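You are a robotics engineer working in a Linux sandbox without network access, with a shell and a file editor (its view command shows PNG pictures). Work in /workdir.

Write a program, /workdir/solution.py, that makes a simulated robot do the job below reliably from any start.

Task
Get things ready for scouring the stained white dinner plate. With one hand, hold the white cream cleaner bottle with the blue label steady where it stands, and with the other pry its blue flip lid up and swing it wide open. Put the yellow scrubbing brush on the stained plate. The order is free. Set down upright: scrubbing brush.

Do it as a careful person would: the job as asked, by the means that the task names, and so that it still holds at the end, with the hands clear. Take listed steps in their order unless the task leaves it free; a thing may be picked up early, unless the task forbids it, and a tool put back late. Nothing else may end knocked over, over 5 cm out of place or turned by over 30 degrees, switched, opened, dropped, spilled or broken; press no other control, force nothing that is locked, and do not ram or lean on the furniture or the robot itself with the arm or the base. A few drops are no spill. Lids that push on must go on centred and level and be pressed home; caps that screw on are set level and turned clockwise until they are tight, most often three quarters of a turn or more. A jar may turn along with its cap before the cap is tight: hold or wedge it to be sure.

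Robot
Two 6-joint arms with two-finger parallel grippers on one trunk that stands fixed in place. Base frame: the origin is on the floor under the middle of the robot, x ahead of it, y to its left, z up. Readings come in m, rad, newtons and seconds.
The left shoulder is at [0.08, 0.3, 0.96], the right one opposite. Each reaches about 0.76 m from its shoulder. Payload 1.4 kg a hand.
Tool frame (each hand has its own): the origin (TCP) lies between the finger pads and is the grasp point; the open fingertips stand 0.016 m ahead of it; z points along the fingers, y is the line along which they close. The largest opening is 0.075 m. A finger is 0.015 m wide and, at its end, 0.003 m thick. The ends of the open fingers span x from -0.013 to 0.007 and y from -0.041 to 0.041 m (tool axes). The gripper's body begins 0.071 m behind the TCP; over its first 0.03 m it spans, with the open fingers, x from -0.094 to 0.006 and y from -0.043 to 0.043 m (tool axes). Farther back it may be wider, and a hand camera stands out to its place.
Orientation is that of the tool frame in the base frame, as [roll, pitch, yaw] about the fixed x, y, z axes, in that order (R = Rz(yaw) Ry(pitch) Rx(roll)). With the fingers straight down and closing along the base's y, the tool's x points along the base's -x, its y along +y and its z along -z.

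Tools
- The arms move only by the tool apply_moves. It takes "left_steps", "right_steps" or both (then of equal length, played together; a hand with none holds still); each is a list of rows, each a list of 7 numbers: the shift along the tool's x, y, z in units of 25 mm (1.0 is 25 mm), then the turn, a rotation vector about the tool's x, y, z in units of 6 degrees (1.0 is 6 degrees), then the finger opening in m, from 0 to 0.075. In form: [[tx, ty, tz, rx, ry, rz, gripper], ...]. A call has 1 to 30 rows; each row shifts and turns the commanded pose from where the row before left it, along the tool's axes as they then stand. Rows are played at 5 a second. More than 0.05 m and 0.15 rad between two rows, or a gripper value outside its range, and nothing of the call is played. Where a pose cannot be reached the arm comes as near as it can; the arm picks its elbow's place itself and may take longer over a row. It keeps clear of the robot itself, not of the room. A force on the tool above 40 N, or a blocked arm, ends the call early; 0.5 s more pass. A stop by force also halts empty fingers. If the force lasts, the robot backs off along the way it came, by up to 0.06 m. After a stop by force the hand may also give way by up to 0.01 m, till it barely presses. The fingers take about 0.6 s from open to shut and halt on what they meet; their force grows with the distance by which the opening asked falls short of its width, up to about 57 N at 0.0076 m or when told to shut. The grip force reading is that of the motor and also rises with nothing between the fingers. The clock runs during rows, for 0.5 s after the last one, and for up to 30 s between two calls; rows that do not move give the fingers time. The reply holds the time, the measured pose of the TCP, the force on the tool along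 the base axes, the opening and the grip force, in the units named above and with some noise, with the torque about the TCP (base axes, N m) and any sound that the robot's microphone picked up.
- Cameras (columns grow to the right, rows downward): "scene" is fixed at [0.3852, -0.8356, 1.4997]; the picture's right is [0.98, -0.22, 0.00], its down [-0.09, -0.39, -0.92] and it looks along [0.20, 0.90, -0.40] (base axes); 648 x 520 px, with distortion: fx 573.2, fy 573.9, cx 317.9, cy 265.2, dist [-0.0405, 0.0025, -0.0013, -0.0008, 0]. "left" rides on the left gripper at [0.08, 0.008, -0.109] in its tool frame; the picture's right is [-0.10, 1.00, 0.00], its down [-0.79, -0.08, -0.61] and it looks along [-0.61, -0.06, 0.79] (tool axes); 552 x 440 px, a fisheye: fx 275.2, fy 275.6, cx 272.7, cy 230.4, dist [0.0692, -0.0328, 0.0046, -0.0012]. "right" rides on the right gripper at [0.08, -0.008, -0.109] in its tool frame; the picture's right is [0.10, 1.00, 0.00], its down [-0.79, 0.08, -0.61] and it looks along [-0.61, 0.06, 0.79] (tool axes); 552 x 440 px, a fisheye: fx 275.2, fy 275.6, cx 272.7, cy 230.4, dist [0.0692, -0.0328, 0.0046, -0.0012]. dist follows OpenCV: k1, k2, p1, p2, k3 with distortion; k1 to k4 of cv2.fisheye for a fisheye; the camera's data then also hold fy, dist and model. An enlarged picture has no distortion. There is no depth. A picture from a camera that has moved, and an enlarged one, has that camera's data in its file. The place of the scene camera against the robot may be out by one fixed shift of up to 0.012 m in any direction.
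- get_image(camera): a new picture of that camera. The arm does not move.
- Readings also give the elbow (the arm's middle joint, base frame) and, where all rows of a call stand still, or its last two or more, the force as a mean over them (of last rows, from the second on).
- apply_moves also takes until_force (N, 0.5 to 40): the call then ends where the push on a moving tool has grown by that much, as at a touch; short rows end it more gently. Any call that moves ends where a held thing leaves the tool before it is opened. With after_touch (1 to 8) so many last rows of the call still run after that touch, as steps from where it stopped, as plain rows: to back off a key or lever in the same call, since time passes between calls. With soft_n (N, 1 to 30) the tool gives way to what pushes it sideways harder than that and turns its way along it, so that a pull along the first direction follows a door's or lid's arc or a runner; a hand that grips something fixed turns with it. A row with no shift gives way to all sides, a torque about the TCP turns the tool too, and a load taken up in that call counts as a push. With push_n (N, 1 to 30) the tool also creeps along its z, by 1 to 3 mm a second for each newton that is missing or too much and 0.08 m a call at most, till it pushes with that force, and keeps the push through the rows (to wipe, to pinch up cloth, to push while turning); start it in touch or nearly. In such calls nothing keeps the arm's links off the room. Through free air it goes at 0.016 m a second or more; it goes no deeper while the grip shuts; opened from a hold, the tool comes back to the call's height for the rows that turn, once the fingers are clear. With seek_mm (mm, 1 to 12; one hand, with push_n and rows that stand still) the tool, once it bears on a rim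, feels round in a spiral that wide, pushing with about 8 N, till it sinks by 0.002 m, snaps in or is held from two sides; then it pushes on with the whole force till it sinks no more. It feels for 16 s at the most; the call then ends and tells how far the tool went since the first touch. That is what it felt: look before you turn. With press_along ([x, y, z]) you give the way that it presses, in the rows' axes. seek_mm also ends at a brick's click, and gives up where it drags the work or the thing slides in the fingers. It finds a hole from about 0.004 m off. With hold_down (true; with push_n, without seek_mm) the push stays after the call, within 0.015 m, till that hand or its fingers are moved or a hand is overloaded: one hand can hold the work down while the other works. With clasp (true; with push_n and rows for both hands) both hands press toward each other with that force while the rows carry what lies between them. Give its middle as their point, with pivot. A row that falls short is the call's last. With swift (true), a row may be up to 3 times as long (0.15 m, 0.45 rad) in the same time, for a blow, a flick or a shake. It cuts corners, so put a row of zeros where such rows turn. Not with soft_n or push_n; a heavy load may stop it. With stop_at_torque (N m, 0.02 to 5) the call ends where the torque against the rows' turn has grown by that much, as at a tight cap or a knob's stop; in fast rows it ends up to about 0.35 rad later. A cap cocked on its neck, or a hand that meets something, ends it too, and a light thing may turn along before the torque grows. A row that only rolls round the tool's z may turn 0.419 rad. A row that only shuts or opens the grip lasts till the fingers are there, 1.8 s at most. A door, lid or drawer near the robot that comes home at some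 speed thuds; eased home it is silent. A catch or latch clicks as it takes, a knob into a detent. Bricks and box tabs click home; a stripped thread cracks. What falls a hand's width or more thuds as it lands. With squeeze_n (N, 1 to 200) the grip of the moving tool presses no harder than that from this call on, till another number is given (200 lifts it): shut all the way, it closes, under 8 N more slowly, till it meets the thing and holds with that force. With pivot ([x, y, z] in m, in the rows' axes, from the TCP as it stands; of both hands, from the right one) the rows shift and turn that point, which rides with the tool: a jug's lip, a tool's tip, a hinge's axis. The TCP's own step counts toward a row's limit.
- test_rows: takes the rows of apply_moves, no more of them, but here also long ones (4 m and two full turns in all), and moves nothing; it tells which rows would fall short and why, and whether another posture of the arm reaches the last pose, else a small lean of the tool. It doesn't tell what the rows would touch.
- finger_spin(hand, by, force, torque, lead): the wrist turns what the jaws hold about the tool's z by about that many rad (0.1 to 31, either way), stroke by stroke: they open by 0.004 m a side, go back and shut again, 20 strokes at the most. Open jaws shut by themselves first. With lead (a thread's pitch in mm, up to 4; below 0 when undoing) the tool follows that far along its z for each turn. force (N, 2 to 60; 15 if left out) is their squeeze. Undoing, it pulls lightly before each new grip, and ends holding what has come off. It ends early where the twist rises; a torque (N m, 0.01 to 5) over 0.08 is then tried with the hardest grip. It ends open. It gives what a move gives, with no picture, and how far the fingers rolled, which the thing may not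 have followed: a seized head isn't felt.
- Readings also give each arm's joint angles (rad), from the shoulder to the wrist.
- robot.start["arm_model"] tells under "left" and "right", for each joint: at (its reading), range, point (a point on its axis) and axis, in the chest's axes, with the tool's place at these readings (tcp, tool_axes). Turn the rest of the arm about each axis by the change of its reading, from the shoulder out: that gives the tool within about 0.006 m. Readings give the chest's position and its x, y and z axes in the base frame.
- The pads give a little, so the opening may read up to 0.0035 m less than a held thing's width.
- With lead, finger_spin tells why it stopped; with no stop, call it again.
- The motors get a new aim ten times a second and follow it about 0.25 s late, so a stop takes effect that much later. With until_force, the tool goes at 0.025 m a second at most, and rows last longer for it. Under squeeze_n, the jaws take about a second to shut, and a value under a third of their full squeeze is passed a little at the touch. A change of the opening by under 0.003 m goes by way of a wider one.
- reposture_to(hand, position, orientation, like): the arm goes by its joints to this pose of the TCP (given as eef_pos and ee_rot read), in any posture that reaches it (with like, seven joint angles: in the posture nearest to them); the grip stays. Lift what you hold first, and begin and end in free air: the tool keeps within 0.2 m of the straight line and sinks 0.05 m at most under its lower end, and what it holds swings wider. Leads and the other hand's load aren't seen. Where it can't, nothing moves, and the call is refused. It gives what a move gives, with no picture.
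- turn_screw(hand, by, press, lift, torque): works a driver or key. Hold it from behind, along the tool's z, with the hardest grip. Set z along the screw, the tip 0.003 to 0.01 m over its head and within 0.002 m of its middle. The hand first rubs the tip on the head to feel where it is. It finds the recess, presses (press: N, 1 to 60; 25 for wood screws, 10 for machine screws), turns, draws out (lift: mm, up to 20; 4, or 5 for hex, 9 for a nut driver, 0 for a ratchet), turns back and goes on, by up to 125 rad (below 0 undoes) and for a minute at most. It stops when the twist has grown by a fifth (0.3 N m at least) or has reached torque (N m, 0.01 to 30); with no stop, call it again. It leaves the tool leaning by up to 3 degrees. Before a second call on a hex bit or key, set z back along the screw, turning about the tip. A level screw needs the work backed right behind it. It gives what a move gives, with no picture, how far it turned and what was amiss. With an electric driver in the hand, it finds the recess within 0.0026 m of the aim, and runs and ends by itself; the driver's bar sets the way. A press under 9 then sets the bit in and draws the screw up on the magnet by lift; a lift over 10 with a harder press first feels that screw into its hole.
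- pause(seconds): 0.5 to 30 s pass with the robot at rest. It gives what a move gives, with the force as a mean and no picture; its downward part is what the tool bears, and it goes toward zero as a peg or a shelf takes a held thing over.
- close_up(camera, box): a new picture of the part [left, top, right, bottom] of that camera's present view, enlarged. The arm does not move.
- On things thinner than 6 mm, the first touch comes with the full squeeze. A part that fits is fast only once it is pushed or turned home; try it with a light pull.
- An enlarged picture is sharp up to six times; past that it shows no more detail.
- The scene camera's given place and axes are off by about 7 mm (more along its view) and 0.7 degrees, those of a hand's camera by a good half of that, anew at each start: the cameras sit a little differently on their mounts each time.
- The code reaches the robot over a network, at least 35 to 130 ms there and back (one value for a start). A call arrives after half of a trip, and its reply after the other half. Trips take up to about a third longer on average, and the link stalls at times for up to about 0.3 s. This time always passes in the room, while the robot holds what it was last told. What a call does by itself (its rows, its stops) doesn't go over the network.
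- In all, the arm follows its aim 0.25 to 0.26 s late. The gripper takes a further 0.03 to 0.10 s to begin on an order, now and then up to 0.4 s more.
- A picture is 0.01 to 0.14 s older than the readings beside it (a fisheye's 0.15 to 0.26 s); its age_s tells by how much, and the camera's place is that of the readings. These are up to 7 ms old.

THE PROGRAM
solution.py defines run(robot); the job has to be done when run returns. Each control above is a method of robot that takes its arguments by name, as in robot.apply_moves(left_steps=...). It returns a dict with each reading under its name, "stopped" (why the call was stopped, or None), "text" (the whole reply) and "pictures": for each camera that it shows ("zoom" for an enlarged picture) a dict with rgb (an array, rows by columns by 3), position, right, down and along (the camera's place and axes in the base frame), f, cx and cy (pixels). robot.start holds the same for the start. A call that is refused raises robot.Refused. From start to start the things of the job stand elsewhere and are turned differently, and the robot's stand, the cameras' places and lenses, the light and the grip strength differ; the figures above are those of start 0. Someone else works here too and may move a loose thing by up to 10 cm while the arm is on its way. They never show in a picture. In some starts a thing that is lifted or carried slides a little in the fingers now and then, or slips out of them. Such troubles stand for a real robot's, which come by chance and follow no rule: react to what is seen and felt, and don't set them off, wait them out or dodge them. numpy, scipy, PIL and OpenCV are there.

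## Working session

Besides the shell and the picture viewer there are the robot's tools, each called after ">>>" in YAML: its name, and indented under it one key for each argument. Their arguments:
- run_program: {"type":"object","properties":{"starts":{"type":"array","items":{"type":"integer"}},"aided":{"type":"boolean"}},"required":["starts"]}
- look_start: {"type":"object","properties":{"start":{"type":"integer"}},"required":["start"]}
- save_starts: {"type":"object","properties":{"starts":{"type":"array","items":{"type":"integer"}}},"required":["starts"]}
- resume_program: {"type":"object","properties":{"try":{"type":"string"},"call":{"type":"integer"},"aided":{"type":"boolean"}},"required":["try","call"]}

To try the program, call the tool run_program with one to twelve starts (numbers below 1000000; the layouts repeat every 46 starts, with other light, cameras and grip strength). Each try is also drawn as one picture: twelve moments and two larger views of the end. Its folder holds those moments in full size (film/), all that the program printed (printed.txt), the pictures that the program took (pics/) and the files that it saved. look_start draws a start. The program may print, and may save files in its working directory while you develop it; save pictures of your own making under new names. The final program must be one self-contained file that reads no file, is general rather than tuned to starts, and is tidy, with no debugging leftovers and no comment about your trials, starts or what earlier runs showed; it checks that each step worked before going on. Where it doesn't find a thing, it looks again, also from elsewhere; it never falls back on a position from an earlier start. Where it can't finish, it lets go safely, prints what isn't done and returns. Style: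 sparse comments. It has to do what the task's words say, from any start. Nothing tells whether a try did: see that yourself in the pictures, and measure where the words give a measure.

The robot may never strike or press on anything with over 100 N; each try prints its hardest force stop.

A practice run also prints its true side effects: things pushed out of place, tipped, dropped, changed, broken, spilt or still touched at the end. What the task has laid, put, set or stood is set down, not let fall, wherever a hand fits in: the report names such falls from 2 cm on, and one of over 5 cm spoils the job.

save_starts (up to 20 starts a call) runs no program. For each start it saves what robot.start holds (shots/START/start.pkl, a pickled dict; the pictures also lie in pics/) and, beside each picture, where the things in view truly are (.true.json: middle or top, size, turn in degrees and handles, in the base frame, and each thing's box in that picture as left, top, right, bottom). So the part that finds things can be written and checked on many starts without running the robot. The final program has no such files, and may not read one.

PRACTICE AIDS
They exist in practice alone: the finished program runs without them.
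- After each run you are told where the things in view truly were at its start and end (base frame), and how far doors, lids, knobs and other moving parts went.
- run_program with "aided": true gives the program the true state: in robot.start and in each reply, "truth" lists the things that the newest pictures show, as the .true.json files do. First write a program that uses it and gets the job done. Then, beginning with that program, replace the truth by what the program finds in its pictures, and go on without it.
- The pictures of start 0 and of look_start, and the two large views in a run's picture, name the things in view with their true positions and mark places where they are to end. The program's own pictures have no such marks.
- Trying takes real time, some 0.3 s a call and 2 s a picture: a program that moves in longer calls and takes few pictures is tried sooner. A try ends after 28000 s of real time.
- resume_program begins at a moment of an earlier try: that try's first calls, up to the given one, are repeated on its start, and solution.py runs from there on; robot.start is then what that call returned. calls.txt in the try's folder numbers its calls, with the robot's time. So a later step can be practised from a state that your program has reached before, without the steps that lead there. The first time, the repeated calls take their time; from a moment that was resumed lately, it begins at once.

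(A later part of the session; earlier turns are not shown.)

>>> run_program:
  starts: [1438,1439,1440,1441,1442,1443,1444,1445,1446,1447,1448,1449]

```text
start 1438: the program ran to its end; ended at 398 s after 280 calls; force stops 0; side effects: none; picture: runs/082_start1438/film.png
truly, at the start (base frame, m): cream cleaner middle [0.609, 0.203, 1.003], turned 84.0 degrees; cream cleaner flip lid middle [0.609, 0.203, 1.11], turned to -0.0 degrees (shut 0.0, open 150.0); scrubbing brush middle [0.512, -0.13, 0.942], turned -144.0 degrees; dinner plate middle [0.82, -0.201, 0.912], turned -90.0 degrees; dishwasher start button middle [0.445, -0.26, 0.771], slid to -0.0 (shut 0.0, open 0.002); dishwasher power button middle [0.445, 0.08, 0.771], slid to -0.0 (shut 0.0, open 0.002); dishwasher program dial middle [0.436, 0.02, 0.777], turned to 0.0 degrees (shut 0.0, open 240.0)
truly, at the end (base frame, m): cream cleaner middle [0.609, 0.202, 1.003], turned 81.0 degrees; cream cleaner flip lid middle [0.57, 0.208, 1.114], turned to 150.0 degrees (shut 0.0, open 150.0); scrubbing brush middle [0.816, -0.203, 0.948], turned -173.0 degrees; dinner plate middle [0.82, -0.201, 0.912], turned -90.0 degrees; dishwasher start button middle [0.445, -0.26, 0.771], slid to -0.0 (shut 0.0, open 0.002)
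truly, parts that move: cream cleaner flip lid turns from 0 (shut) to 150 (open) degrees: -0 at the start, -0 to 150 on the way, 150 at the end; dishwasher start button slides from 0 (shut) to 2 (open) mm: -0 at the start, -0 to -0 on the way, -0 at the end; dishwasher power button slides from 0 (shut) to 2 (open) mm: -0 at the start, -0 to -0 on the way, -0 at the end; dishwasher program dial turns from 0 (shut) to 240 (open) degrees: 0 at the start, 0 to 0 on the way, 0 at the end; pull nozzle slides from 0 (shut) to 4 (open) mm: -0 at the start, -0 to -0 on the way, -0 at the end

start 1439: the program ran to its end; ended at 315 s after 215 calls; force stops 0; side effects: none; picture: runs/082_start1439/film.png
truly, at the start (base frame, m): cream cleaner middle [0.5, 0.199, 1.003], turned -76.0 degrees; cream cleaner flip lid middle [0.5, 0.199, 1.11], turned to -0.0 degrees (shut 0.0, open 150.0); scrubbing brush middle [0.525, 0.039, 0.942], turned -24.0 degrees; dinner plate middle [0.77, -0.006, 0.912], turned -90.0 degrees; dishwasher power button middle [0.395, 0.28, 0.771], slid to -0.0 (shut 0.0, open 0.002); dishwasher program dial middle [0.386, 0.22, 0.777], turned to 0.0 degrees (shut 0.0, open 240.0); dishwasher start button middle [0.395, -0.06, 0.771], slid to -0.0 (shut 0.0, open 0.002); middle cupboard drawer middle [0.606, -0.386, 0.771], slid to 0.0 (shut 0.0, open 0.473); teaspoon middle [0.65, -0.55, 0.907], turned -90.0 degrees
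truly, at the end (base frame, m): cream cleaner middle [0.5, 0.199, 1.003], turned -76.0 degrees; cream cleaner flip lid middle [0.538, 0.209, 1.114], turned to 147.5 degrees (shut 0.0, open 150.0); scrubbing brush middle [0.774, -0.01, 0.948], turned 21.0 degrees; dinner plate middle [0.77, -0.006, 0.912], turned -90.0 degrees; dishwasher program dial middle [0.386, 0.22, 0.777], turned to 0.0 degrees (shut 0.0, open 240.0)
truly, parts that move: cream cleaner flip lid turns from 0 (shut) to 150 (open) degrees: -0 at the start, -0 to 147.5 on the way, 147.5 at the end; dishwasher power button slides from 0 (shut) to 2 (open) mm: -0 at the start, -0 to -0 on the way, -0 at the end; dishwasher program dial turns from 0 (shut) to 240 (open) degrees: 0 at the start, 0 to 0 on the way, 0 at the end; dishwasher start button slides from 0 (shut) to 2 (open) mm: -0 at the start, -0 to -0 on the way, -0 at the end; middle cupboard drawer slides from 0 (shut) to 473 (open) mm: 0 at the start, 0 to 0 on the way, 0 at the end

start 1440: the program ran to its end; ended at 407 s after 283 calls; force stops 0; side effects: none; picture: runs/082_start1440/film.png
truly, at the start (base frame, m): cream cleaner middle [0.588, 0.196, 1.003], turned -145.0 degrees; cream cleaner flip lid middle [0.588, 0.196, 1.11], turned to -0.0 degrees (shut 0.0, open 150.0); scrubbing brush middle [0.514, -0.113, 0.942], turned 85.0 degrees; dinner plate middle [0.785, -0.166, 0.912], turned 94.0 degrees; dishwasher start button middle [0.495, -0.21, 0.771], slid to -0.0 (shut 0.0, open 0.002); dishwasher power button middle [0.495, 0.13, 0.771], slid to -0.0 (shut 0.0, open 0.002); dishwasher program dial middle [0.486, 0.07, 0.777], turned to 0.0 degrees (shut 0.0, open 240.0); middle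 cupboard drawer middle [0.706, -0.536, 0.771], slid to 0.0 (shut 0.0, open 0.473)
truly, at the end (base frame, m): cream cleaner middle [0.586, 0.195, 1.003], turned -145.0 degrees; cream cleaner flip lid middle [0.608, 0.162, 1.114], turned to 150.0 degrees (shut 0.0, open 150.0); scrubbing brush middle [0.783, -0.167, 0.948], turned 22.0 degrees; dinner plate middle [0.785, -0.166, 0.912], turned 94.0 degrees; dishwasher start button middle [0.495, -0.21, 0.771], slid to -0.0 (shut 0.0, open 0.002)
truly, parts that move: cream cleaner flip lid turns from 0 (shut) to 150 (open) degrees: -0 at the start, -0 to 150 on the way, 150 at the end; dishwasher start button slides from 0 (shut) to 2 (open) mm: -0 at the start, -0 to -0 on the way, -0 at the end; dishwasher power button slides from 0 (shut) to 2 (open) mm: -0 at the start, -0 to -0 on the way, -0 at the end; dishwasher program dial turns from 0 (shut) to 240 (open) degrees: 0 at the start, 0 to 0 on the way, 0 at the end; middle cupboard drawer slides from 0 (shut) to 473 (open) mm: 0 at the start, 0 to 0 on the way, 0 at the end; pull nozzle slides from 0 (shut) to 4 (open) mm: -0 at the start, -0 to -0 on the way, -0 at the end
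the right hand was stopped: stopped in row 1 (right hand): the held thing left the tool; the commanded pose is now the measured one

start 1441: the program ran to its end; ended at 312 s after 220 calls; force stops 0; side effects: none; picture: runs/082_start1441/film.png
truly, at the start (base frame, m): cream cleaner middle [0.531, 0.028, 1.003], turned 90.0 degrees; cream cleaner flip lid middle [0.531, 0.028, 1.11], turned to -0.0 degrees (shut 0.0, open 150.0); scrubbing brush middle [0.512, -0.216, 0.942], turned 141.0 degrees; dinner plate middle [0.752, -0.2, 0.912], turned -90.0 degrees; dishwasher power button middle [0.395, 0.23, 0.771], slid to -0.0 (shut 0.0, open 0.002); dishwasher program dial middle [0.386, 0.17, 0.777], turned to 0.0 degrees (shut 0.0, open 240.0); dishwasher start button middle [0.395, -0.11, 0.771], slid to -0.0 (shut 0.0, open 0.002); middle cupboard drawer middle [0.606, -0.436, 0.771], slid to 0.0 (shut 0.0, open 0.473)
truly, at the end (base frame, m): cream cleaner middle [0.532, 0.027, 1.003], turned 89.0 degrees; cream cleaner flip lid middle [0.492, 0.027, 1.114], turned to 150.0 degrees (shut 0.0, open 150.0); scrubbing brush middle [0.752, -0.195, 0.948], turned -173.0 degrees; dinner plate middle [0.752, -0.2, 0.912], turned -90.0 degrees; dishwasher program dial middle [0.386, 0.17, 0.777], turned to 0.0 degrees (shut 0.0, open 240.0); dishwasher start button middle [0.395, -0.11, 0.771], slid to -0.0 (shut 0.0, open 0.002)
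truly, parts that move: cream cleaner flip lid turns from 0 (shut) to 150 (open) degrees: -0 at the start, -0 to 150 on the way, 150 at the end; dishwasher power button slides from 0 (shut) to 2 (open) mm: -0 at the start, -0 to -0 on the way, -0 at the end; dishwasher program dial turns from 0 (shut) to 240 (open) degrees: 0 at the start, 0 to 0 on the way, 0 at the end; dishwasher start button slides from 0 (shut) to 2 (open) mm: -0 at the start, -0 to -0 on the way, -0 at the end; middle cupboard drawer slides from 0 (shut) to 473 (open) mm: 0 at the start, 0 to 0 on the way, 0 at the end

start 1442: the program ran to its end; ended at 342 s after 238 calls; force stops 0; side effects: none; picture: runs/082_start1442/film.png
truly, at the start (base frame, m): cream cleaner middle [0.474, 0.073, 1.003], turned 137.0 degrees; cream cleaner flip lid middle [0.474, 0.073, 1.11], turned to -0.0 degrees (shut 0.0, open 150.0); scrubbing brush middle [0.555, -0.127, 0.942], turned -66.0 degrees; dinner plate middle [0.771, -0.12, 0.912], turned -90.0 degrees; dishwasher power button middle [0.445, 0.28, 0.771], slid to -0.0 (shut 0.0, open 0.002); dishwasher program dial middle [0.436, 0.22, 0.777], turned to 0.0 degrees (shut 0.0, open 240.0); dishwasher start button middle [0.445, -0.06, 0.771], slid to -0.0 (shut 0.0, open 0.002); middle cupboard drawer middle [0.656, -0.386, 0.771], slid to 0.0 (shut 0.0, open 0.473)
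truly, at the end (base frame, m): cream cleaner middle [0.474, 0.071, 1.003], turned 137.0 degrees; cream cleaner flip lid middle [0.447, 0.042, 1.114], turned to 149.6 degrees (shut 0.0, open 150.0); scrubbing brush middle [0.77, -0.121, 0.948], turned 14.0 degrees; dinner plate middle [0.771, -0.12, 0.912], turned -90.0 degrees; dishwasher program dial middle [0.436, 0.22, 0.777], turned to 0.0 degrees (shut 0.0, open 240.0)
truly, parts that move: cream cleaner flip lid turns from 0 (shut) to 150 (open) degrees: -0 at the start, -0 to 149.6 on the way, 149.6 at the end; dishwasher power button slides from 0 (shut) to 2 (open) mm: -0 at the start, -0 to -0 on the way, -0 at the end; dishwasher program dial turns from 0 (shut) to 240 (open) degrees: 0 at the start, 0 to 0 on the way, 0 at the end; dishwasher start button slides from 0 (shut) to 2 (open) mm: -0 at the start, -0 to -0 on the way, -0 at the end; middle cupboard drawer slides from 0 (shut) to 473 (open) mm: 0 at the start, 0 to 0 on the way, 0 at the end

start 1443: the program ran to its end; ended at 332 s after 232 calls; force stops 0; side effects: none; picture: runs/082_start1443/film.png
truly, at the start (base frame, m): cream cleaner middle [0.458, 0.106, 1.003], turned -31.0 degrees; cream cleaner flip lid middle [0.458, 0.106, 1.11], turned to -0.0 degrees (shut 0.0, open 150.0); scrubbing brush middle [0.54, -0.135, 0.942], turned -45.0 degrees; dinner plate middle [0.77, -0.23, 0.912], turned -90.0 degrees; dishwasher power button middle [0.395, 0.23, 0.771], slid to -0.0 (shut 0.0, open 0.002); dishwasher program dial middle [0.386, 0.17, 0.777], turned to 0.0 degrees (shut 0.0, open 240.0); dishwasher start button middle [0.395, -0.11, 0.771], slid to -0.0 (shut 0.0, open 0.002); middle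 cupboard drawer middle [0.606, -0.436, 0.771], slid to 0.0 (shut 0.0, open 0.473)
truly, at the end (base frame, m): cream cleaner middle [0.459, 0.103, 1.003], turned -31.0 degrees; cream cleaner flip lid middle [0.48, 0.137, 1.114], turned to 148.3 degrees (shut 0.0, open 150.0); scrubbing brush middle [0.766, -0.229, 0.948], turned 5.0 degrees; dinner plate middle [0.77, -0.23, 0.912], turned -90.0 degrees; dishwasher program dial middle [0.386, 0.17, 0.777], turned to 0.0 degrees (shut 0.0, open 240.0); dishwasher start button middle [0.395, -0.11, 0.771], slid to -0.0 (shut 0.0, open 0.002)
truly, parts that move: cream cleaner flip lid turns from 0 (shut) to 150 (open) degrees: -0 at the start, -0 to 148.3 on the way, 148.3 at the end; dishwasher power button slides from 0 (shut) to 2 (open) mm: -0 at the start, -0 to -0 on the way, -0 at the end; dishwasher program dial turns from 0 (shut) to 240 (open) degrees: 0 at the start, 0 to 0 on the way, 0 at the end; dishwasher start button slides from 0 (shut) to 2 (open) mm: -0 at the start, -0 to -0 on the way, -0 at the end; middle cupboard drawer slides from 0 (shut) to 473 (open) mm: 0 at the start, 0 to 0 on the way, 0 at the end

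start 1444: the program ran to its end; ended at 307 s after 215 calls; force stops 0; side effects: none; picture: runs/082_start1444/film.png
truly, at the start (base frame, m): cream cleaner middle [0.393, 0.281, 1.003], turned 98.0 degrees; cream cleaner flip lid middle [0.393, 0.281, 1.11], turned to -0.0 degrees (shut 0.0, open 150.0); scrubbing brush middle [0.433, 0.156, 0.942], turned -180.0 degrees; dinner plate middle [0.751, -0.033, 0.912], turned 179.0 degrees; dishwasher start button middle [0.395, -0.06, 0.771], slid to -0.0 (shut 0.0, open 0.002); middle cupboard drawer middle [0.606, -0.386, 0.771], slid to 0.0 (shut 0.0, open 0.473); dishwasher power button middle [0.395, 0.28, 0.771], slid to -0.0 (shut 0.0, open 0.002); dishwasher program dial middle [0.386, 0.22, 0.777], turned to 0.0 degrees (shut 0.0, open 240.0); teaspoon middle [0.65, -0.55, 0.907], turned -90.0 degrees
truly, at the end (base frame, m): cream cleaner middle [0.392, 0.282, 1.003], turned 99.0 degrees; cream cleaner flip lid middle [0.352, 0.275, 1.114], turned to 150.0 degrees (shut 0.0, open 150.0); scrubbing brush middle [0.752, -0.03, 0.948], turned -160.0 degrees; dinner plate middle [0.751, -0.033, 0.912], turned 179.0 degrees; dishwasher program dial middle [0.386, 0.22, 0.777], turned to 0.0 degrees (shut 0.0, open 240.0)
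truly, parts that move: cream cleaner flip lid turns from 0 (shut) to 150 (open) degrees: -0 at the start, -0 to 150 on the way, 150 at the end; dishwasher start button slides from 0 (shut) to 2 (open) mm: -0 at the start, -0 to -0 on the way, -0 at the end; middle cupboard drawer slides from 0 (shut) to 473 (open) mm: 0 at the start, 0 to 0 on the way, 0 at the end; dishwasher power button slides from 0 (shut) to 2 (open) mm: -0 at the start, -0 to -0 on the way, -0 at the end; dishwasher program dial turns from 0 (shut) to 240 (open) degrees: 0 at the start, 0 to 0 on the way, 0 at the end

start 1445: the program ran to its end; ended at 262 s after 176 calls; force stops 0; side effects: none; picture: runs/082_start1445/film.png
truly, at the start (base frame, m): cream cleaner middle [0.407, 0.122, 1.003], turned 13.0 degrees; cream cleaner flip lid middle [0.407, 0.122, 1.11], turned to -0.0 degrees (shut 0.0, open 150.0); scrubbing brush middle [0.527, -0.021, 0.942], turned -173.0 degrees; dinner plate middle [0.77, -0.162, 0.912], turned -90.0 degrees; dishwasher power button middle [0.395, 0.18, 0.771], slid to -0.0 (shut 0.0, open 0.002); dishwasher start button middle [0.395, -0.16, 0.771], slid to -0.0 (shut 0.0, open 0.002); dishwasher program dial middle [0.386, 0.12, 0.777], turned to 0.0 degrees (shut 0.0, open 240.0); middle cupboard drawer middle [0.606, -0.486, 0.771], slid to 0.0 (shut 0.0, open 0.473)
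truly, at the end (base frame, m): cream cleaner middle [0.408, 0.123, 1.003], turned 13.0 degrees; cream cleaner flip lid middle [0.399, 0.161, 1.114], turned to 150.0 degrees (shut 0.0, open 150.0); scrubbing brush middle [0.766, -0.162, 0.948], turned -170.0 degrees; dinner plate middle [0.77, -0.162, 0.912], turned -90.0 degrees; dishwasher start button middle [0.395, -0.16, 0.771], slid to -0.0 (shut 0.0, open 0.002); dishwasher program dial middle [0.386, 0.12, 0.777], turned to 0.0 degrees (shut 0.0, open 240.0)
truly, parts that move: cream cleaner flip lid turns from 0 (shut) to 150 (open) degrees: -0 at the start, -0 to 150 on the way, 150 at the end; dishwasher power button slides from 0 (shut) to 2 (open) mm: -0 at the start, -0 to -0 on the way, -0 at the end; dishwasher start button slides from 0 (shut) to 2 (open) mm: -0 at the start, -0 to -0 on the way, -0 at the end; dishwasher program dial turns from 0 (shut) to 240 (open) degrees: 0 at the start, 0 to 0 on the way, 0 at the end; middle cupboard drawer slides from 0 (shut) to 473 (open) mm: 0 at the start, 0 to 0 on the way, 0 at the end

start 1446: the program ran to its end; ended at 404 s after 269 calls; force stops 0; side effects: none; picture: runs/082_start1446/film.png
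truly, at the start (base frame, m): cream cleaner middle [0.605, 0.04, 1.003], turned 110.0 degrees; cream cleaner flip lid middle [0.605, 0.04, 1.11], turned to -0.0 degrees (shut 0.0, open 150.0); scrubbing brush middle [0.467, -0.019, 0.942], turned 101.0 degrees; dinner plate middle [0.82, -0.187, 0.912], turned -90.0 degrees; dishwasher power button middle [0.445, 0.28, 0.771], slid to -0.0 (shut 0.0, open 0.002); dishwasher program dial middle [0.436, 0.22, 0.777], turned to 0.0 degrees (shut 0.0, open 240.0); dishwasher start button middle [0.445, -0.06, 0.771], slid to -0.0 (shut 0.0, open 0.002); middle cupboard drawer middle [0.656, -0.386, 0.771], slid to 0.0 (shut 0.0, open 0.473)
truly, at the end (base frame, m): cream cleaner middle [0.606, 0.039, 1.003], turned 110.0 degrees; cream cleaner flip lid middle [0.569, 0.025, 1.114], turned to 150.0 degrees (shut 0.0, open 150.0); scrubbing brush middle [0.817, -0.188, 0.948], turned -4.0 degrees; dinner plate middle [0.82, -0.187, 0.912], turned -90.0 degrees; dishwasher program dial middle [0.436, 0.22, 0.777], turned to 0.0 degrees (shut 0.0, open 240.0)
truly, parts that move: cream cleaner flip lid turns from 0 (shut) to 150 (open) degrees: -0 at the start, -0 to 150 on the way, 150 at the end; dishwasher power button slides from 0 (shut) to 2 (open) mm: -0 at the start, -0 to -0 on the way, -0 at the end; dishwasher program dial turns from 0 (shut) to 240 (open) degrees: 0 at the start, 0 to 0 on the way, 0 at the end; dishwasher start button slides from 0 (shut) to 2 (open) mm: -0 at the start, -0 to -0 on the way, -0 at the end; middle cupboard drawer slides from 0 (shut) to 473 (open) mm: 0 at the start, 0 to 0 on the way, 0 at the end

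start 1447: the program ran to its end; ended at 337 s after 235 calls; force stops 0; side effects: none; picture: runs/082_start1447/film.png
truly, at the start (base frame, m): cream cleaner middle [0.559, 0.11, 1.003], turned 151.0 degrees; cream cleaner flip lid middle [0.559, 0.11, 1.11], turned to -0.0 degrees (shut 0.0, open 150.0); scrubbing brush middle [0.547, -0.146, 0.942], turned -144.0 degrees; dinner plate middle [0.818, -0.125, 0.912], turned 92.0 degrees; dishwasher start button middle [0.495, -0.21, 0.771], slid to -0.0 (shut 0.0, open 0.002); dishwasher power button middle [0.495, 0.13, 0.771], slid to -0.0 (shut 0.0, open 0.002); dishwasher program dial middle [0.486, 0.07, 0.777], turned to 0.0 degrees (shut 0.0, open 240.0); middle cupboard drawer middle [0.706, -0.536, 0.771], slid to 0.0 (shut 0.0, open 0.473)
truly, at the end (base frame, m): cream cleaner middle [0.562, 0.108, 1.003], turned 149.0 degrees; cream cleaner flip lid middle [0.541, 0.075, 1.114], turned to 149.5 degrees (shut 0.0, open 150.0); scrubbing brush middle [0.814, -0.115, 0.948], turned -178.0 degrees; dinner plate middle [0.818, -0.125, 0.912], turned 92.0 degrees
truly, parts that move: cream cleaner flip lid turns from 0 (shut) to 150 (open) degrees: -0 at the start, -0 to 149.5 on the way, 149.5 at the end; dishwasher start button slides from 0 (shut) to 2 (open) mm: -0 at the start, -0 to -0 on the way, -0 at the end; dishwasher power button slides from 0 (shut) to 2 (open) mm: -0 at the start, -0 to -0 on the way, -0 at the end; dishwasher program dial turns from 0 (shut) to 240 (open) degrees: 0 at the start, 0 to 0 on the way, 0 at the end; middle cupboard drawer slides from 0 (shut) to 473 (open) mm: 0 at the start, 0 to 0 on the way, 0 at the end

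start 1448: the program ran to its end; ended at 264 s after 177 calls; force stops 0; side effects: none; picture: runs/082_start1448/film.png
truly, at the start (base frame, m): cream cleaner middle [0.492, 0.198, 1.003], turned 49.0 degrees; cream cleaner flip lid middle [0.492, 0.198, 1.11], turned to -0.0 degrees (shut 0.0, open 150.0); scrubbing brush middle [0.506, -0.078, 0.942], turned -122.0 degrees; dinner plate middle [0.82, -0.185, 0.912], turned -90.0 degrees; dishwasher start button middle [0.445, -0.26, 0.771], slid to -0.0 (shut 0.0, open 0.002); dishwasher power button middle [0.445, 0.08, 0.771], slid to -0.0 (shut 0.0, open 0.002); dishwasher program dial middle [0.436, 0.02, 0.777], turned to 0.0 degrees (shut 0.0, open 240.0)
truly, at the end (base frame, m): cream cleaner middle [0.494, 0.199, 1.003], turned 49.0 degrees; cream cleaner flip lid middle [0.464, 0.225, 1.114], turned to 150.0 degrees (shut 0.0, open 150.0); scrubbing brush middle [0.816, -0.184, 0.948], turned -160.0 degrees; dinner plate middle [0.82, -0.185, 0.912], turned -90.0 degrees; dishwasher start button middle [0.445, -0.26, 0.771], slid to -0.0 (shut 0.0, open 0.002)
truly, parts that move: cream cleaner flip lid turns from 0 (shut) to 150 (open) degrees: -0 at the start, -0 to 150 on the way, 150 at the end; dishwasher start button slides from 0 (shut) to 2 (open) mm: -0 at the start, -0 to -0 on the way, -0 at the end; dishwasher power button slides from 0 (shut) to 2 (open) mm: -0 at the start, -0 to -0 on the way, -0 at the end; dishwasher program dial turns from 0 (shut) to 240 (open) degrees: 0 at the start, 0 to 0 on the way, 0 at the end; pull nozzle slides from 0 (shut) to 4 (open) mm: -0 at the start, -0 to -0 on the way, -0 at the end

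start 1449: the program ran to its end; ended at 306 s after 202 calls; force stops 0; side effects: none; picture: runs/082_start1449/film.png
truly, at the start (base frame, m): cream cleaner middle [0.534, 0.281, 1.003], turned -112.0 degrees; cream cleaner flip lid middle [0.534, 0.281, 1.11], turned to -0.0 degrees (shut 0.0, open 150.0); scrubbing brush middle [0.503, 0.029, 0.942], turned -25.0 degrees; dinner plate middle [0.77, -0.09, 0.912], turned -90.0 degrees; dishwasher power button middle [0.395, 0.23, 0.771], slid to -0.0 (shut 0.0, open 0.002); dishwasher program dial middle [0.386, 0.17, 0.777], turned to 0.0 degrees (shut 0.0, open 240.0); dishwasher start button middle [0.395, -0.11, 0.771], slid to -0.0 (shut 0.0, open 0.002); middle cupboard drawer middle [0.606, -0.436, 0.771], slid to 0.0 (shut 0.0, open 0.473)
truly, at the end (base frame, m): cream cleaner middle [0.533, 0.281, 1.003], turned -113.0 degrees; cream cleaner flip lid middle [0.569, 0.266, 1.114], turned to 150.0 degrees (shut 0.0, open 150.0); scrubbing brush middle [0.77, -0.099, 0.948], turned -1.0 degrees; dinner plate middle [0.77, -0.09, 0.912], turned -90.0 degrees; dishwasher program dial middle [0.386, 0.17, 0.777], turned to 0.0 degrees (shut 0.0, open 240.0)
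truly, parts that move: cream cleaner flip lid turns from 0 (shut) to 150 (open) degrees: -0 at the start, -0 to 150 on the way, 150 at the end; dishwasher power button slides from 0 (shut) to 2 (open) mm: -0 at the start, -0 to -0 on the way, -0 at the end; dishwasher program dial turns from 0 (shut) to 240 (open) degrees: 0 at the start, 0 to 0 on the way, 0 at the end; dishwasher start button slides from 0 (shut) to 2 (open) mm: -0 at the start, -0 to -0 on the way, -0 at the end; middle cupboard drawer slides from 0 (shut) to 473 (open) mm: 0 at the start, 0 to 0 on the way, 0 at the end; pull nozzle slides from 0 (shut) to 4 (open) mm: -0 at the start, -0 to -0 on the way, -0 at the end
```

>>> run_program:
  starts: [1450,1451,1452,1453,1454,1455,1456,1457,1458,1459,1460,1461]

```text
start 1450: the program ran to its end; ended at 289 s after 206 calls; force stops 0; side effects: none; picture: runs/083_start1450/film.png
truly, at the start (base frame, m): cream cleaner middle [0.516, 0.172, 1.003], turned 76.0 degrees; cream cleaner flip lid middle [0.516, 0.172, 1.11], turned to -0.0 degrees (shut 0.0, open 150.0); scrubbing brush middle [0.579, -0.039, 0.942], turned 41.0 degrees; dinner plate middle [0.82, -0.16, 0.912], turned -90.0 degrees; dishwasher start button middle [0.445, -0.26, 0.771], slid to -0.0 (shut 0.0, open 0.002); dishwasher power button middle [0.445, 0.08, 0.771], slid to -0.0 (shut 0.0, open 0.002); dishwasher program dial middle [0.436, 0.02, 0.777], turned to 0.0 degrees (shut 0.0, open 240.0)
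truly, at the end (base frame, m): cream cleaner middle [0.516, 0.173, 1.003], turned 76.0 degrees; cream cleaner flip lid middle [0.477, 0.183, 1.114], turned to 150.0 degrees (shut 0.0, open 150.0); scrubbing brush middle [0.819, -0.159, 0.948], turned 10.0 degrees; dinner plate middle [0.82, -0.16, 0.912], turned -90.0 degrees; dishwasher start button middle [0.445, -0.26, 0.771], slid to -0.0 (shut 0.0, open 0.002)
truly, parts that move: cream cleaner flip lid turns from 0 (shut) to 150 (open) degrees: -0 at the start, -0 to 150 on the way, 150 at the end; dishwasher start button slides from 0 (shut) to 2 (open) mm: -0 at the start, -0 to -0 on the way, -0 at the end; dishwasher power button slides from 0 (shut) to 2 (open) mm: -0 at the start, -0 to -0 on the way, -0 at the end; dishwasher program dial turns from 0 (shut) to 240 (open) degrees: 0 at the start, 0 to 0 on the way, 0 at the end; pull nozzle slides from 0 (shut) to 4 (open) mm: -0 at the start, -0 to -0 on the way, -0 at the end

start 1451: the program ran to its end; ended at 494 s after 325 calls; force stops 0; side effects: none; picture: runs/083_start1451/film.png
truly, at the start (base frame, m): cream cleaner middle [0.621, 0.212, 1.003], turned 84.0 degrees; cream cleaner flip lid middle [0.621, 0.212, 1.11], turned to -0.0 degrees (shut 0.0, open 150.0); scrubbing brush middle [0.623, -0.103, 0.942], turned 89.0 degrees; dinner plate middle [0.82, -0.159, 0.912], turned -90.0 degrees; dishwasher start button middle [0.445, -0.26, 0.771], slid to -0.0 (shut 0.0, open 0.002); dishwasher power button middle [0.445, 0.08, 0.771], slid to -0.0 (shut 0.0, open 0.002); dishwasher program dial middle [0.436, 0.02, 0.777], turned to 0.0 degrees (shut 0.0, open 240.0)
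truly, at the end (base frame, m): cream cleaner middle [0.619, 0.208, 1.003], turned 82.0 degrees; cream cleaner flip lid middle [0.58, 0.214, 1.114], turned to 150.0 degrees (shut 0.0, open 150.0); scrubbing brush middle [0.818, -0.159, 0.948], turned 40.0 degrees; dinner plate middle [0.82, -0.159, 0.912], turned -90.0 degrees; dishwasher start button middle [0.445, -0.26, 0.771], slid to -0.0 (shut 0.0, open 0.002)
truly, parts that move: cream cleaner flip lid turns from 0 (shut) to 150 (open) degrees: -0 at the start, -0 to 150 on the way, 150 at the end; dishwasher start button slides from 0 (shut) to 2 (open) mm: -0 at the start, -0 to -0 on the way, -0 at the end; dishwasher power button slides from 0 (shut) to 2 (open) mm: -0 at the start, -0 to -0 on the way, -0 at the end; dishwasher program dial turns from 0 (shut) to 240 (open) degrees: 0 at the start, 0 to 0 on the way, 0 at the end; pull nozzle slides from 0 (shut) to 4 (open) mm: -0 at the start, -0 to -0 on the way, -0 at the end; plug ring turns from 0 (shut) to 100 (open) degrees: -0 at the start, -0 to -0 on the way, -0 at the end

start 1452: the program ran to its end; ended at 430 s after 298 calls; force stops 0; side effects: none; picture: runs/083_start1452/film.png
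truly, at the start (base frame, m): cream cleaner middle [0.584, 0.143, 1.003], turned 49.0 degrees; cream cleaner flip lid middle [0.584, 0.143, 1.11], turned to -0.0 degrees (shut 0.0, open 150.0); scrubbing brush middle [0.553, -0.143, 0.942], turned 103.0 degrees; dinner plate middle [0.82, -0.179, 0.912], turned -90.0 degrees; dishwasher start button middle [0.445, -0.26, 0.771], slid to -0.0 (shut 0.0, open 0.002); dishwasher power button middle [0.445, 0.08, 0.771], slid to -0.0 (shut 0.0, open 0.002); dishwasher program dial middle [0.436, 0.02, 0.777], turned to 0.0 degrees (shut 0.0, open 240.0)
truly, at the end (base frame, m): cream cleaner middle [0.585, 0.144, 1.003], turned 49.0 degrees; cream cleaner flip lid middle [0.555, 0.17, 1.114], turned to 150.0 degrees (shut 0.0, open 150.0); scrubbing brush middle [0.823, -0.177, 0.948], turned 9.0 degrees; dinner plate middle [0.82, -0.179, 0.912], turned -90.0 degrees; dishwasher start button middle [0.445, -0.26, 0.771], slid to -0.0 (shut 0.0, open 0.002)
truly, parts that move: cream cleaner flip lid turns from 0 (shut) to 150 (open) degrees: -0 at the start, -0 to 150 on the way, 150 at the end; dishwasher start button slides from 0 (shut) to 2 (open) mm: -0 at the start, -0 to -0 on the way, -0 at the end; dishwasher power button slides from 0 (shut) to 2 (open) mm: -0 at the start, -0 to -0 on the way, -0 at the end; dishwasher program dial turns from 0 (shut) to 240 (open) degrees: 0 at the start, 0 to 0 on the way, 0 at the end

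start 1453: the program ran to its end; ended at 560 s after 367 calls; force stops 0; side effects: none; picture: runs/083_start1453/film.png
truly, at the start (base frame, m): cream cleaner middle [0.632, 0.268, 1.003], turned -62.0 degrees; cream cleaner flip lid middle [0.632, 0.268, 1.11], turned to -0.0 degrees (shut 0.0, open 150.0); scrubbing brush middle [0.573, -0.041, 0.942], turned -93.0 degrees; dinner plate middle [0.803, -0.082, 0.912], turned 86.0 degrees; dishwasher power button middle [0.445, 0.23, 0.771], slid to -0.0 (shut 0.0, open 0.002); dishwasher program dial middle [0.436, 0.17, 0.777], turned to 0.0 degrees (shut 0.0, open 240.0); dishwasher start button middle [0.445, -0.11, 0.771], slid to -0.0 (shut 0.0, open 0.002); middle cupboard drawer middle [0.656, -0.436, 0.771], slid to 0.0 (shut 0.0, open 0.473)
truly, at the end (base frame, m): cream cleaner middle [0.625, 0.257, 1.003], turned -62.0 degrees; cream cleaner flip lid middle [0.66, 0.276, 1.114], turned to 147.3 degrees (shut 0.0, open 150.0); scrubbing brush middle [0.799, -0.084, 0.948], turned -163.0 degrees; dinner plate middle [0.803, -0.082, 0.912], turned 86.0 degrees; dishwasher program dial middle [0.436, 0.17, 0.777], turned to 0.0 degrees (shut 0.0, open 240.0)
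truly, parts that move: cream cleaner flip lid turns from 0 (shut) to 150 (open) degrees: -0 at the start, -0 to 147.3 on the way, 147.3 at the end; dishwasher power button slides from 0 (shut) to 2 (open) mm: -0 at the start, -0 to -0 on the way, -0 at the end; dishwasher program dial turns from 0 (shut) to 240 (open) degrees: 0 at the start, 0 to 0 on the way, 0 at the end; dishwasher start button slides from 0 (shut) to 2 (open) mm: -0 at the start, -0 to -0 on the way, -0 at the end; middle cupboard drawer slides from 0 (shut) to 473 (open) mm: 0 at the start, 0 to 0 on the way, 0 at the end; pull nozzle slides from 0 (shut) to 4 (open) mm: -0 at the start, -0 to -0 on the way, -0 at the end
the bottle is too far for the right hand

start 1454: the program ran to its end; ended at 393 s after 276 calls; force stops 0; side effects: none; picture: runs/083_start1454/film.png
truly, at the start (base frame, m): cream cleaner middle [0.527, 0.098, 1.003], turned -103.0 degrees; cream cleaner flip lid middle [0.527, 0.098, 1.11], turned to -0.0 degrees (shut 0.0, open 150.0); scrubbing brush middle [0.578, -0.107, 0.942], turned 13.0 degrees; dinner plate middle [0.82, -0.154, 0.912], turned -90.0 degrees; dishwasher start button middle [0.445, -0.26, 0.771], slid to -0.0 (shut 0.0, open 0.002); dishwasher power button middle [0.445, 0.08, 0.771], slid to -0.0 (shut 0.0, open 0.002); dishwasher program dial middle [0.436, 0.02, 0.777], turned to 0.0 degrees (shut 0.0, open 240.0)
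truly, at the end (base frame, m): cream cleaner middle [0.527, 0.1, 1.003], turned -103.0 degrees; cream cleaner flip lid middle [0.565, 0.091, 1.116], turned to 142.2 degrees (shut 0.0, open 150.0); scrubbing brush middle [0.819, -0.155, 0.948], turned 23.0 degrees; dinner plate middle [0.82, -0.154, 0.912], turned -90.0 degrees; dishwasher start button middle [0.445, -0.26, 0.771], slid to -0.0 (shut 0.0, open 0.002)
truly, parts that move: cream cleaner flip lid turns from 0 (shut) to 150 (open) degrees: -0 at the start, -0 to 142.2 on the way, 142.2 at the end; dishwasher start button slides from 0 (shut) to 2 (open) mm: -0 at the start, -0 to -0 on the way, -0 at the end; dishwasher power button slides from 0 (shut) to 2 (open) mm: -0 at the start, -0 to -0 on the way, -0 at the end; dishwasher program dial turns from 0 (shut) to 240 (open) degrees: 0 at the start, 0 to 0 on the way, 0 at the end
the right hand was stopped: stopped in row 2 (right hand): the held thing left the tool; the commanded pose is now the measured one

start 1455: the program ran to its end; ended at 494 s after 338 calls; force stops 0; side effects: none; picture: runs/083_start1455/film.png
truly, at the start (base frame, m): cream cleaner middle [0.519, 0.079, 1.003], turned -21.0 degrees; cream cleaner flip lid middle [0.519, 0.079, 1.11], turned to -0.0 degrees (shut 0.0, open 150.0); scrubbing brush middle [0.384, -0.188, 0.942], turned 170.0 degrees; dinner plate middle [0.659, -0.288, 0.912], turned -98.0 degrees; dishwasher power button middle [0.345, 0.18, 0.771], slid to -0.0 (shut 0.0, open 0.002); dishwasher program dial middle [0.336, 0.12, 0.777], turned to 0.0 degrees (shut 0.0, open 240.0); middle cupboard drawer middle [0.556, -0.486, 0.771], slid to 0.0 (shut 0.0, open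 0.473); dishwasher start button middle [0.345, -0.16, 0.771], slid to -0.0 (shut 0.0, open 0.002); teaspoon middle [0.6, -0.65, 0.907], turned -90.0 degrees
truly, at the end (base frame, m): cream cleaner middle [0.522, 0.079, 1.003], turned -21.0 degrees; cream cleaner flip lid middle [0.536, 0.116, 1.114], turned to 150.0 degrees (shut 0.0, open 150.0); scrubbing brush middle [0.662, -0.295, 0.948], turned -179.0 degrees; dinner plate middle [0.659, -0.288, 0.912], turned -98.0 degrees; dishwasher power button middle [0.345, 0.18, 0.771], slid to -0.0 (shut 0.0, open 0.002); dishwasher program dial middle [0.336, 0.12, 0.777], turned to 0.0 degrees (shut 0.0, open 240.0); dishwasher start button middle [0.345, -0.16, 0.771], slid to -0.0 (shut 0.0, open 0.002)
truly, parts that move: cream cleaner flip lid turns from 0 (shut) to 150 (open) degrees: -0 at the start, -0 to 150 on the way, 150 at the end; dishwasher power button slides from 0 (shut) to 2 (open) mm: -0 at the start, -0 to -0 on the way, -0 at the end; dishwasher program dial turns from 0 (shut) to 240 (open) degrees: 0 at the start, 0 to 0 on the way, 0 at the end; middle cupboard drawer slides from 0 (shut) to 473 (open) mm: 0 at the start, 0 to 0 on the way, 0 at the end; dishwasher start button slides from 0 (shut) to 2 (open) mm: -0 at the start, -0 to -0 on the way, -0 at the end

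start 1456: the program ran to its end; ended at 320 s after 223 calls; force stops 0; side effects: none; picture: runs/083_start1456/film.png
truly, at the start (base frame, m): cream cleaner middle [0.504, 0.098, 1.003], turned -3.0 degrees; cream cleaner flip lid middle [0.504, 0.098, 1.11], turned to -0.0 degrees (shut 0.0, open 150.0); scrubbing brush middle [0.496, -0.088, 0.942], turned -3.0 degrees; dinner plate middle [0.742, -0.131, 0.912], turned 86.0 degrees; dishwasher power button middle [0.395, 0.28, 0.771], slid to -0.0 (shut 0.0, open 0.002); dishwasher program dial middle [0.386, 0.22, 0.777], turned to 0.0 degrees (shut 0.0, open 240.0); dishwasher start button middle [0.395, -0.06, 0.771], slid to -0.0 (shut 0.0, open 0.002); middle cupboard drawer middle [0.606, -0.386, 0.771], slid to 0.0 (shut 0.0, open 0.473); teaspoon middle [0.65, -0.55, 0.907], turned -90.0 degrees
truly, at the end (base frame, m): cream cleaner middle [0.506, 0.097, 1.003], turned -4.0 degrees; cream cleaner flip lid middle [0.509, 0.136, 1.114], turned to 150.0 degrees (shut 0.0, open 150.0); scrubbing brush middle [0.74, -0.136, 0.948], turned 15.0 degrees; dinner plate middle [0.742, -0.131, 0.912], turned 86.0 degrees; dishwasher program dial middle [0.386, 0.22, 0.777], turned to 0.0 degrees (shut 0.0, open 240.0)
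truly, parts that move: cream cleaner flip lid turns from 0 (shut) to 150 (open) degrees: -0 at the start, -0 to 150 on the way, 150 at the end; dishwasher power button slides from 0 (shut) to 2 (open) mm: -0 at the start, -0 to -0 on the way, -0 at the end; dishwasher program dial turns from 0 (shut) to 240 (open) degrees: 0 at the start, 0 to 0 on the way, 0 at the end; dishwasher start button slides from 0 (shut) to 2 (open) mm: -0 at the start, -0 to -0 on the way, -0 at the end; middle cupboard drawer slides from 0 (shut) to 473 (open) mm: 0 at the start, 0 to 0 on the way, 0 at the end
the brush has been moved

start 1457: the program ran to its end; ended at 346 s after 241 calls; force stops 0; side effects: none; picture: runs/083_start1457/film.png
truly, at the start (base frame, m): cream cleaner middle [0.538, 0.247, 1.003], turned 39.0 degrees; cream cleaner flip lid middle [0.538, 0.247, 1.11], turned to -0.0 degrees (shut 0.0, open 150.0); scrubbing brush middle [0.518, -0.011, 0.942], turned 85.0 degrees; dinner plate middle [0.754, -0.149, 0.912], turned -87.0 degrees; dishwasher start button middle [0.395, -0.21, 0.771], slid to -0.0 (shut 0.0, open 0.002); dishwasher power button middle [0.395, 0.13, 0.771], slid to -0.0 (shut 0.0, open 0.002); dishwasher program dial middle [0.386, 0.07, 0.777], turned to 0.0 degrees (shut 0.0, open 240.0); middle cupboard drawer middle [0.606, -0.536, 0.771], slid to 0.0 (shut 0.0, open 0.473)
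truly, at the end (base frame, m): cream cleaner middle [0.537, 0.247, 1.003], turned 39.0 degrees; cream cleaner flip lid middle [0.512, 0.278, 1.114], turned to 150.0 degrees (shut 0.0, open 150.0); scrubbing brush middle [0.757, -0.143, 0.948], turned 12.0 degrees; dinner plate middle [0.754, -0.149, 0.912], turned -87.0 degrees; dishwasher start button middle [0.395, -0.21, 0.771], slid to -0.0 (shut 0.0, open 0.002); dishwasher power button middle [0.395, 0.13, 0.771], slid to -0.0 (shut 0.0, open 0.002)
truly, parts that move: cream cleaner flip lid turns from 0 (shut) to 150 (open) degrees: -0 at the start, -0 to 150 on the way, 150 at the end; dishwasher start button slides from 0 (shut) to 2 (open) mm: -0 at the start, -0 to -0 on the way, -0 at the end; dishwasher power button slides from 0 (shut) to 2 (open) mm: -0 at the start, -0 to -0 on the way, -0 at the end; dishwasher program dial turns from 0 (shut) to 240 (open) degrees: 0 at the start, 0 to 0 on the way, 0 at the end; middle cupboard drawer slides from 0 (shut) to 473 (open) mm: 0 at the start, 0 to 0 on the way, 0 at the end; pull nozzle slides from 0 (shut) to 4 (open) mm: -0 at the start, -0 to -0 on the way, -0 at the end
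the right hand does not see the brush where it was
the right hand was stopped: stopped in row 3 (right hand): the held thing left the tool; the commanded pose is now the measured one

start 1458: the program ran to its end; ended at 263 s after 184 calls; force stops 0; side effects: none; picture: runs/083_start1458/film.png
truly, at the start (base frame, m): cream cleaner middle [0.491, 0.045, 1.003], turned 126.0 degrees; cream cleaner flip lid middle [0.491, 0.045, 1.11], turned to -0.0 degrees (shut 0.0, open 150.0); scrubbing brush middle [0.476, -0.276, 0.942], turned 121.0 degrees; dinner plate middle [0.755, -0.283, 0.912], turned -111.0 degrees; dishwasher start button middle [0.445, -0.26, 0.771], slid to -0.0 (shut 0.0, open 0.002); dishwasher power button middle [0.445, 0.08, 0.771], slid to -0.0 (shut 0.0, open 0.002); dishwasher program dial middle [0.436, 0.02, 0.777], turned to 0.0 degrees (shut 0.0, open 240.0)
truly, at the end (base frame, m): cream cleaner middle [0.493, 0.041, 1.003], turned 125.0 degrees; cream cleaner flip lid middle [0.461, 0.019, 1.114], turned to 150.0 degrees (shut 0.0, open 150.0); scrubbing brush middle [0.75, -0.284, 0.948], turned -175.0 degrees; dinner plate middle [0.755, -0.283, 0.912], turned -111.0 degrees; dishwasher start button middle [0.445, -0.26, 0.771], slid to -0.0 (shut 0.0, open 0.002)
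truly, parts that move: cream cleaner flip lid turns from 0 (shut) to 150 (open) degrees: -0 at the start, -0 to 150 on the way, 150 at the end; dishwasher start button slides from 0 (shut) to 2 (open) mm: -0 at the start, -0 to -0 on the way, -0 at the end; dishwasher power button slides from 0 (shut) to 2 (open) mm: -0 at the start, -0 to -0 on the way, -0 at the end; dishwasher program dial turns from 0 (shut) to 240 (open) degrees: 0 at the start, 0 to 0 on the way, 0 at the end

start 1459: the program ran to its end; ended at 279 s after 194 calls; force stops 0; side effects: none; picture: runs/083_start1459/film.png
truly, at the start (base frame, m): cream cleaner middle [0.526, 0.284, 1.003], turned -25.0 degrees; cream cleaner flip lid middle [0.526, 0.284, 1.11], turned to -0.0 degrees (shut 0.0, open 150.0); scrubbing brush middle [0.506, -0.146, 0.942], turned 130.0 degrees; dinner plate middle [0.752, -0.087, 0.912], turned 87.0 degrees; dishwasher power button middle [0.395, 0.28, 0.771], slid to -0.0 (shut 0.0, open 0.002); dishwasher program dial middle [0.386, 0.22, 0.777], turned to 0.0 degrees (shut 0.0, open 240.0); dishwasher start button middle [0.395, -0.06, 0.771], slid to -0.0 (shut 0.0, open 0.002); middle cupboard drawer middle [0.606, -0.386, 0.771], slid to 0.0 (shut 0.0, open 0.473); teaspoon middle [0.65, -0.55, 0.907], turned -90.0 degrees
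truly, at the end (base frame, m): cream cleaner middle [0.527, 0.284, 1.003], turned -26.0 degrees; cream cleaner flip lid middle [0.544, 0.318, 1.117], turned to 140.1 degrees (shut 0.0, open 150.0); scrubbing brush middle [0.747, -0.085, 0.948], turned -173.0 degrees; dinner plate middle [0.752, -0.087, 0.912], turned 87.0 degrees; dishwasher program dial middle [0.386, 0.22, 0.777], turned to 0.0 degrees (shut 0.0, open 240.0)
truly, parts that move: cream cleaner flip lid turns from 0 (shut) to 150 (open) degrees: -0 at the start, -0 to 140.1 on the way, 140.1 at the end; dishwasher power button slides from 0 (shut) to 2 (open) mm: -0 at the start, -0 to -0 on the way, -0 at the end; dishwasher program dial turns from 0 (shut) to 240 (open) degrees: 0 at the start, 0 to 0 on the way, 0 at the end; dishwasher start button slides from 0 (shut) to 2 (open) mm: -0 at the start, -0 to -0 on the way, -0 at the end; middle cupboard drawer slides from 0 (shut) to 473 (open) mm: 0 at the start, 0 to 0 on the way, 0 at the end; pull nozzle slides from 0 (shut) to 4 (open) mm: -0 at the start, -0 to -0 on the way, -0 at the end

start 1460: the program ran to its end; ended at 372 s after 244 calls; force stops 0; side effects: none; picture: runs/083_start1460/film.png
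truly, at the start (base frame, m): cream cleaner middle [0.588, 0.036, 1.003], turned -30.0 degrees; cream cleaner flip lid middle [0.588, 0.036, 1.11], turned to -0.0 degrees (shut 0.0, open 150.0); scrubbing brush middle [0.582, -0.19, 0.942], turned -98.0 degrees; dinner plate middle [0.77, -0.17, 0.912], turned -90.0 degrees; dishwasher power button middle [0.445, 0.23, 0.771], slid to -0.0 (shut 0.0, open 0.002); dishwasher program dial middle [0.436, 0.17, 0.777], turned to 0.0 degrees (shut 0.0, open 240.0); dishwasher start button middle [0.445, -0.11, 0.771], slid to -0.0 (shut 0.0, open 0.002); middle cupboard drawer middle [0.656, -0.436, 0.771], slid to 0.0 (shut 0.0, open 0.473)
truly, at the end (base frame, m): cream cleaner middle [0.59, 0.033, 1.003], turned -33.0 degrees; cream cleaner flip lid middle [0.611, 0.066, 1.114], turned to 150.0 degrees (shut 0.0, open 150.0); scrubbing brush middle [0.767, -0.172, 0.948], turned -156.0 degrees; dinner plate middle [0.77, -0.17, 0.912], turned -90.0 degrees; dishwasher program dial middle [0.436, 0.17, 0.777], turned to 0.0 degrees (shut 0.0, open 240.0)
truly, parts that move: cream cleaner flip lid turns from 0 (shut) to 150 (open) degrees: -0 at the start, -0 to 150 on the way, 150 at the end; dishwasher power button slides from 0 (shut) to 2 (open) mm: -0 at the start, -0 to -0 on the way, -0 at the end; dishwasher program dial turns from 0 (shut) to 240 (open) degrees: 0 at the start, 0 to 0 on the way, 0 at the end; dishwasher start button slides from 0 (shut) to 2 (open) mm: -0 at the start, -0 to -0 on the way, -0 at the end; middle cupboard drawer slides from 0 (shut) to 473 (open) mm: 0 at the start, 0 to 0 on the way, 0 at the end

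start 1461: the program ran to its end; ended at 435 s after 286 calls; force stops 0; side effects: none; picture: runs/083_start1461/film.png
truly, at the start (base frame, m): cream cleaner middle [0.616, -0.005, 1.003], turned -10.0 degrees; cream cleaner flip lid middle [0.616, -0.005, 1.11], turned to -0.0 degrees (shut 0.0, open 150.0); scrubbing brush middle [0.49, -0.231, 0.942], turned -72.0 degrees; dinner plate middle [0.77, -0.293, 0.912], turned -90.0 degrees; dishwasher power button middle [0.395, 0.18, 0.771], slid to -0.0 (shut 0.0, open 0.002); dishwasher start button middle [0.395, -0.16, 0.771], slid to -0.0 (shut 0.0, open 0.002); dishwasher program dial middle [0.386, 0.12, 0.777], turned to 0.0 degrees (shut 0.0, open 240.0); middle cupboard drawer middle [0.606, -0.486, 0.771], slid to 0.0 (shut 0.0, open 0.473)
truly, at the end (base frame, m): cream cleaner middle [0.618, -0.004, 1.003], turned -4.0 degrees; cream cleaner flip lid middle [0.62, 0.035, 1.114], turned to 150.0 degrees (shut 0.0, open 150.0); scrubbing brush middle [0.775, -0.295, 0.948], turned 1.0 degrees; dinner plate middle [0.77, -0.293, 0.912], turned -90.0 degrees; dishwasher start button middle [0.395, -0.16, 0.771], slid to -0.0 (shut 0.0, open 0.002); dishwasher program dial middle [0.386, 0.12, 0.777], turned to 0.0 degrees (shut 0.0, open 240.0)
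truly, parts that move: cream cleaner flip lid turns from 0 (shut) to 150 (open) degrees: -0 at the start, -0 to 150 on the way, 150 at the end; dishwasher power button slides from 0 (shut) to 2 (open) mm: -0 at the start, -0 to -0 on the way, -0 at the end; dishwasher start button slides from 0 (shut) to 2 (open) mm: -0 at the start, -0 to -0 on the way, -0 at the end; dishwasher program dial turns from 0 (shut) to 240 (open) degrees: 0 at the start, 0 to 0 on the way, 0 at the end; middle cupboard drawer slides from 0 (shut) to 473 (open) mm: 0 at the start, 0 to 0 on the way, 0 at the end
the brush has been moved
```

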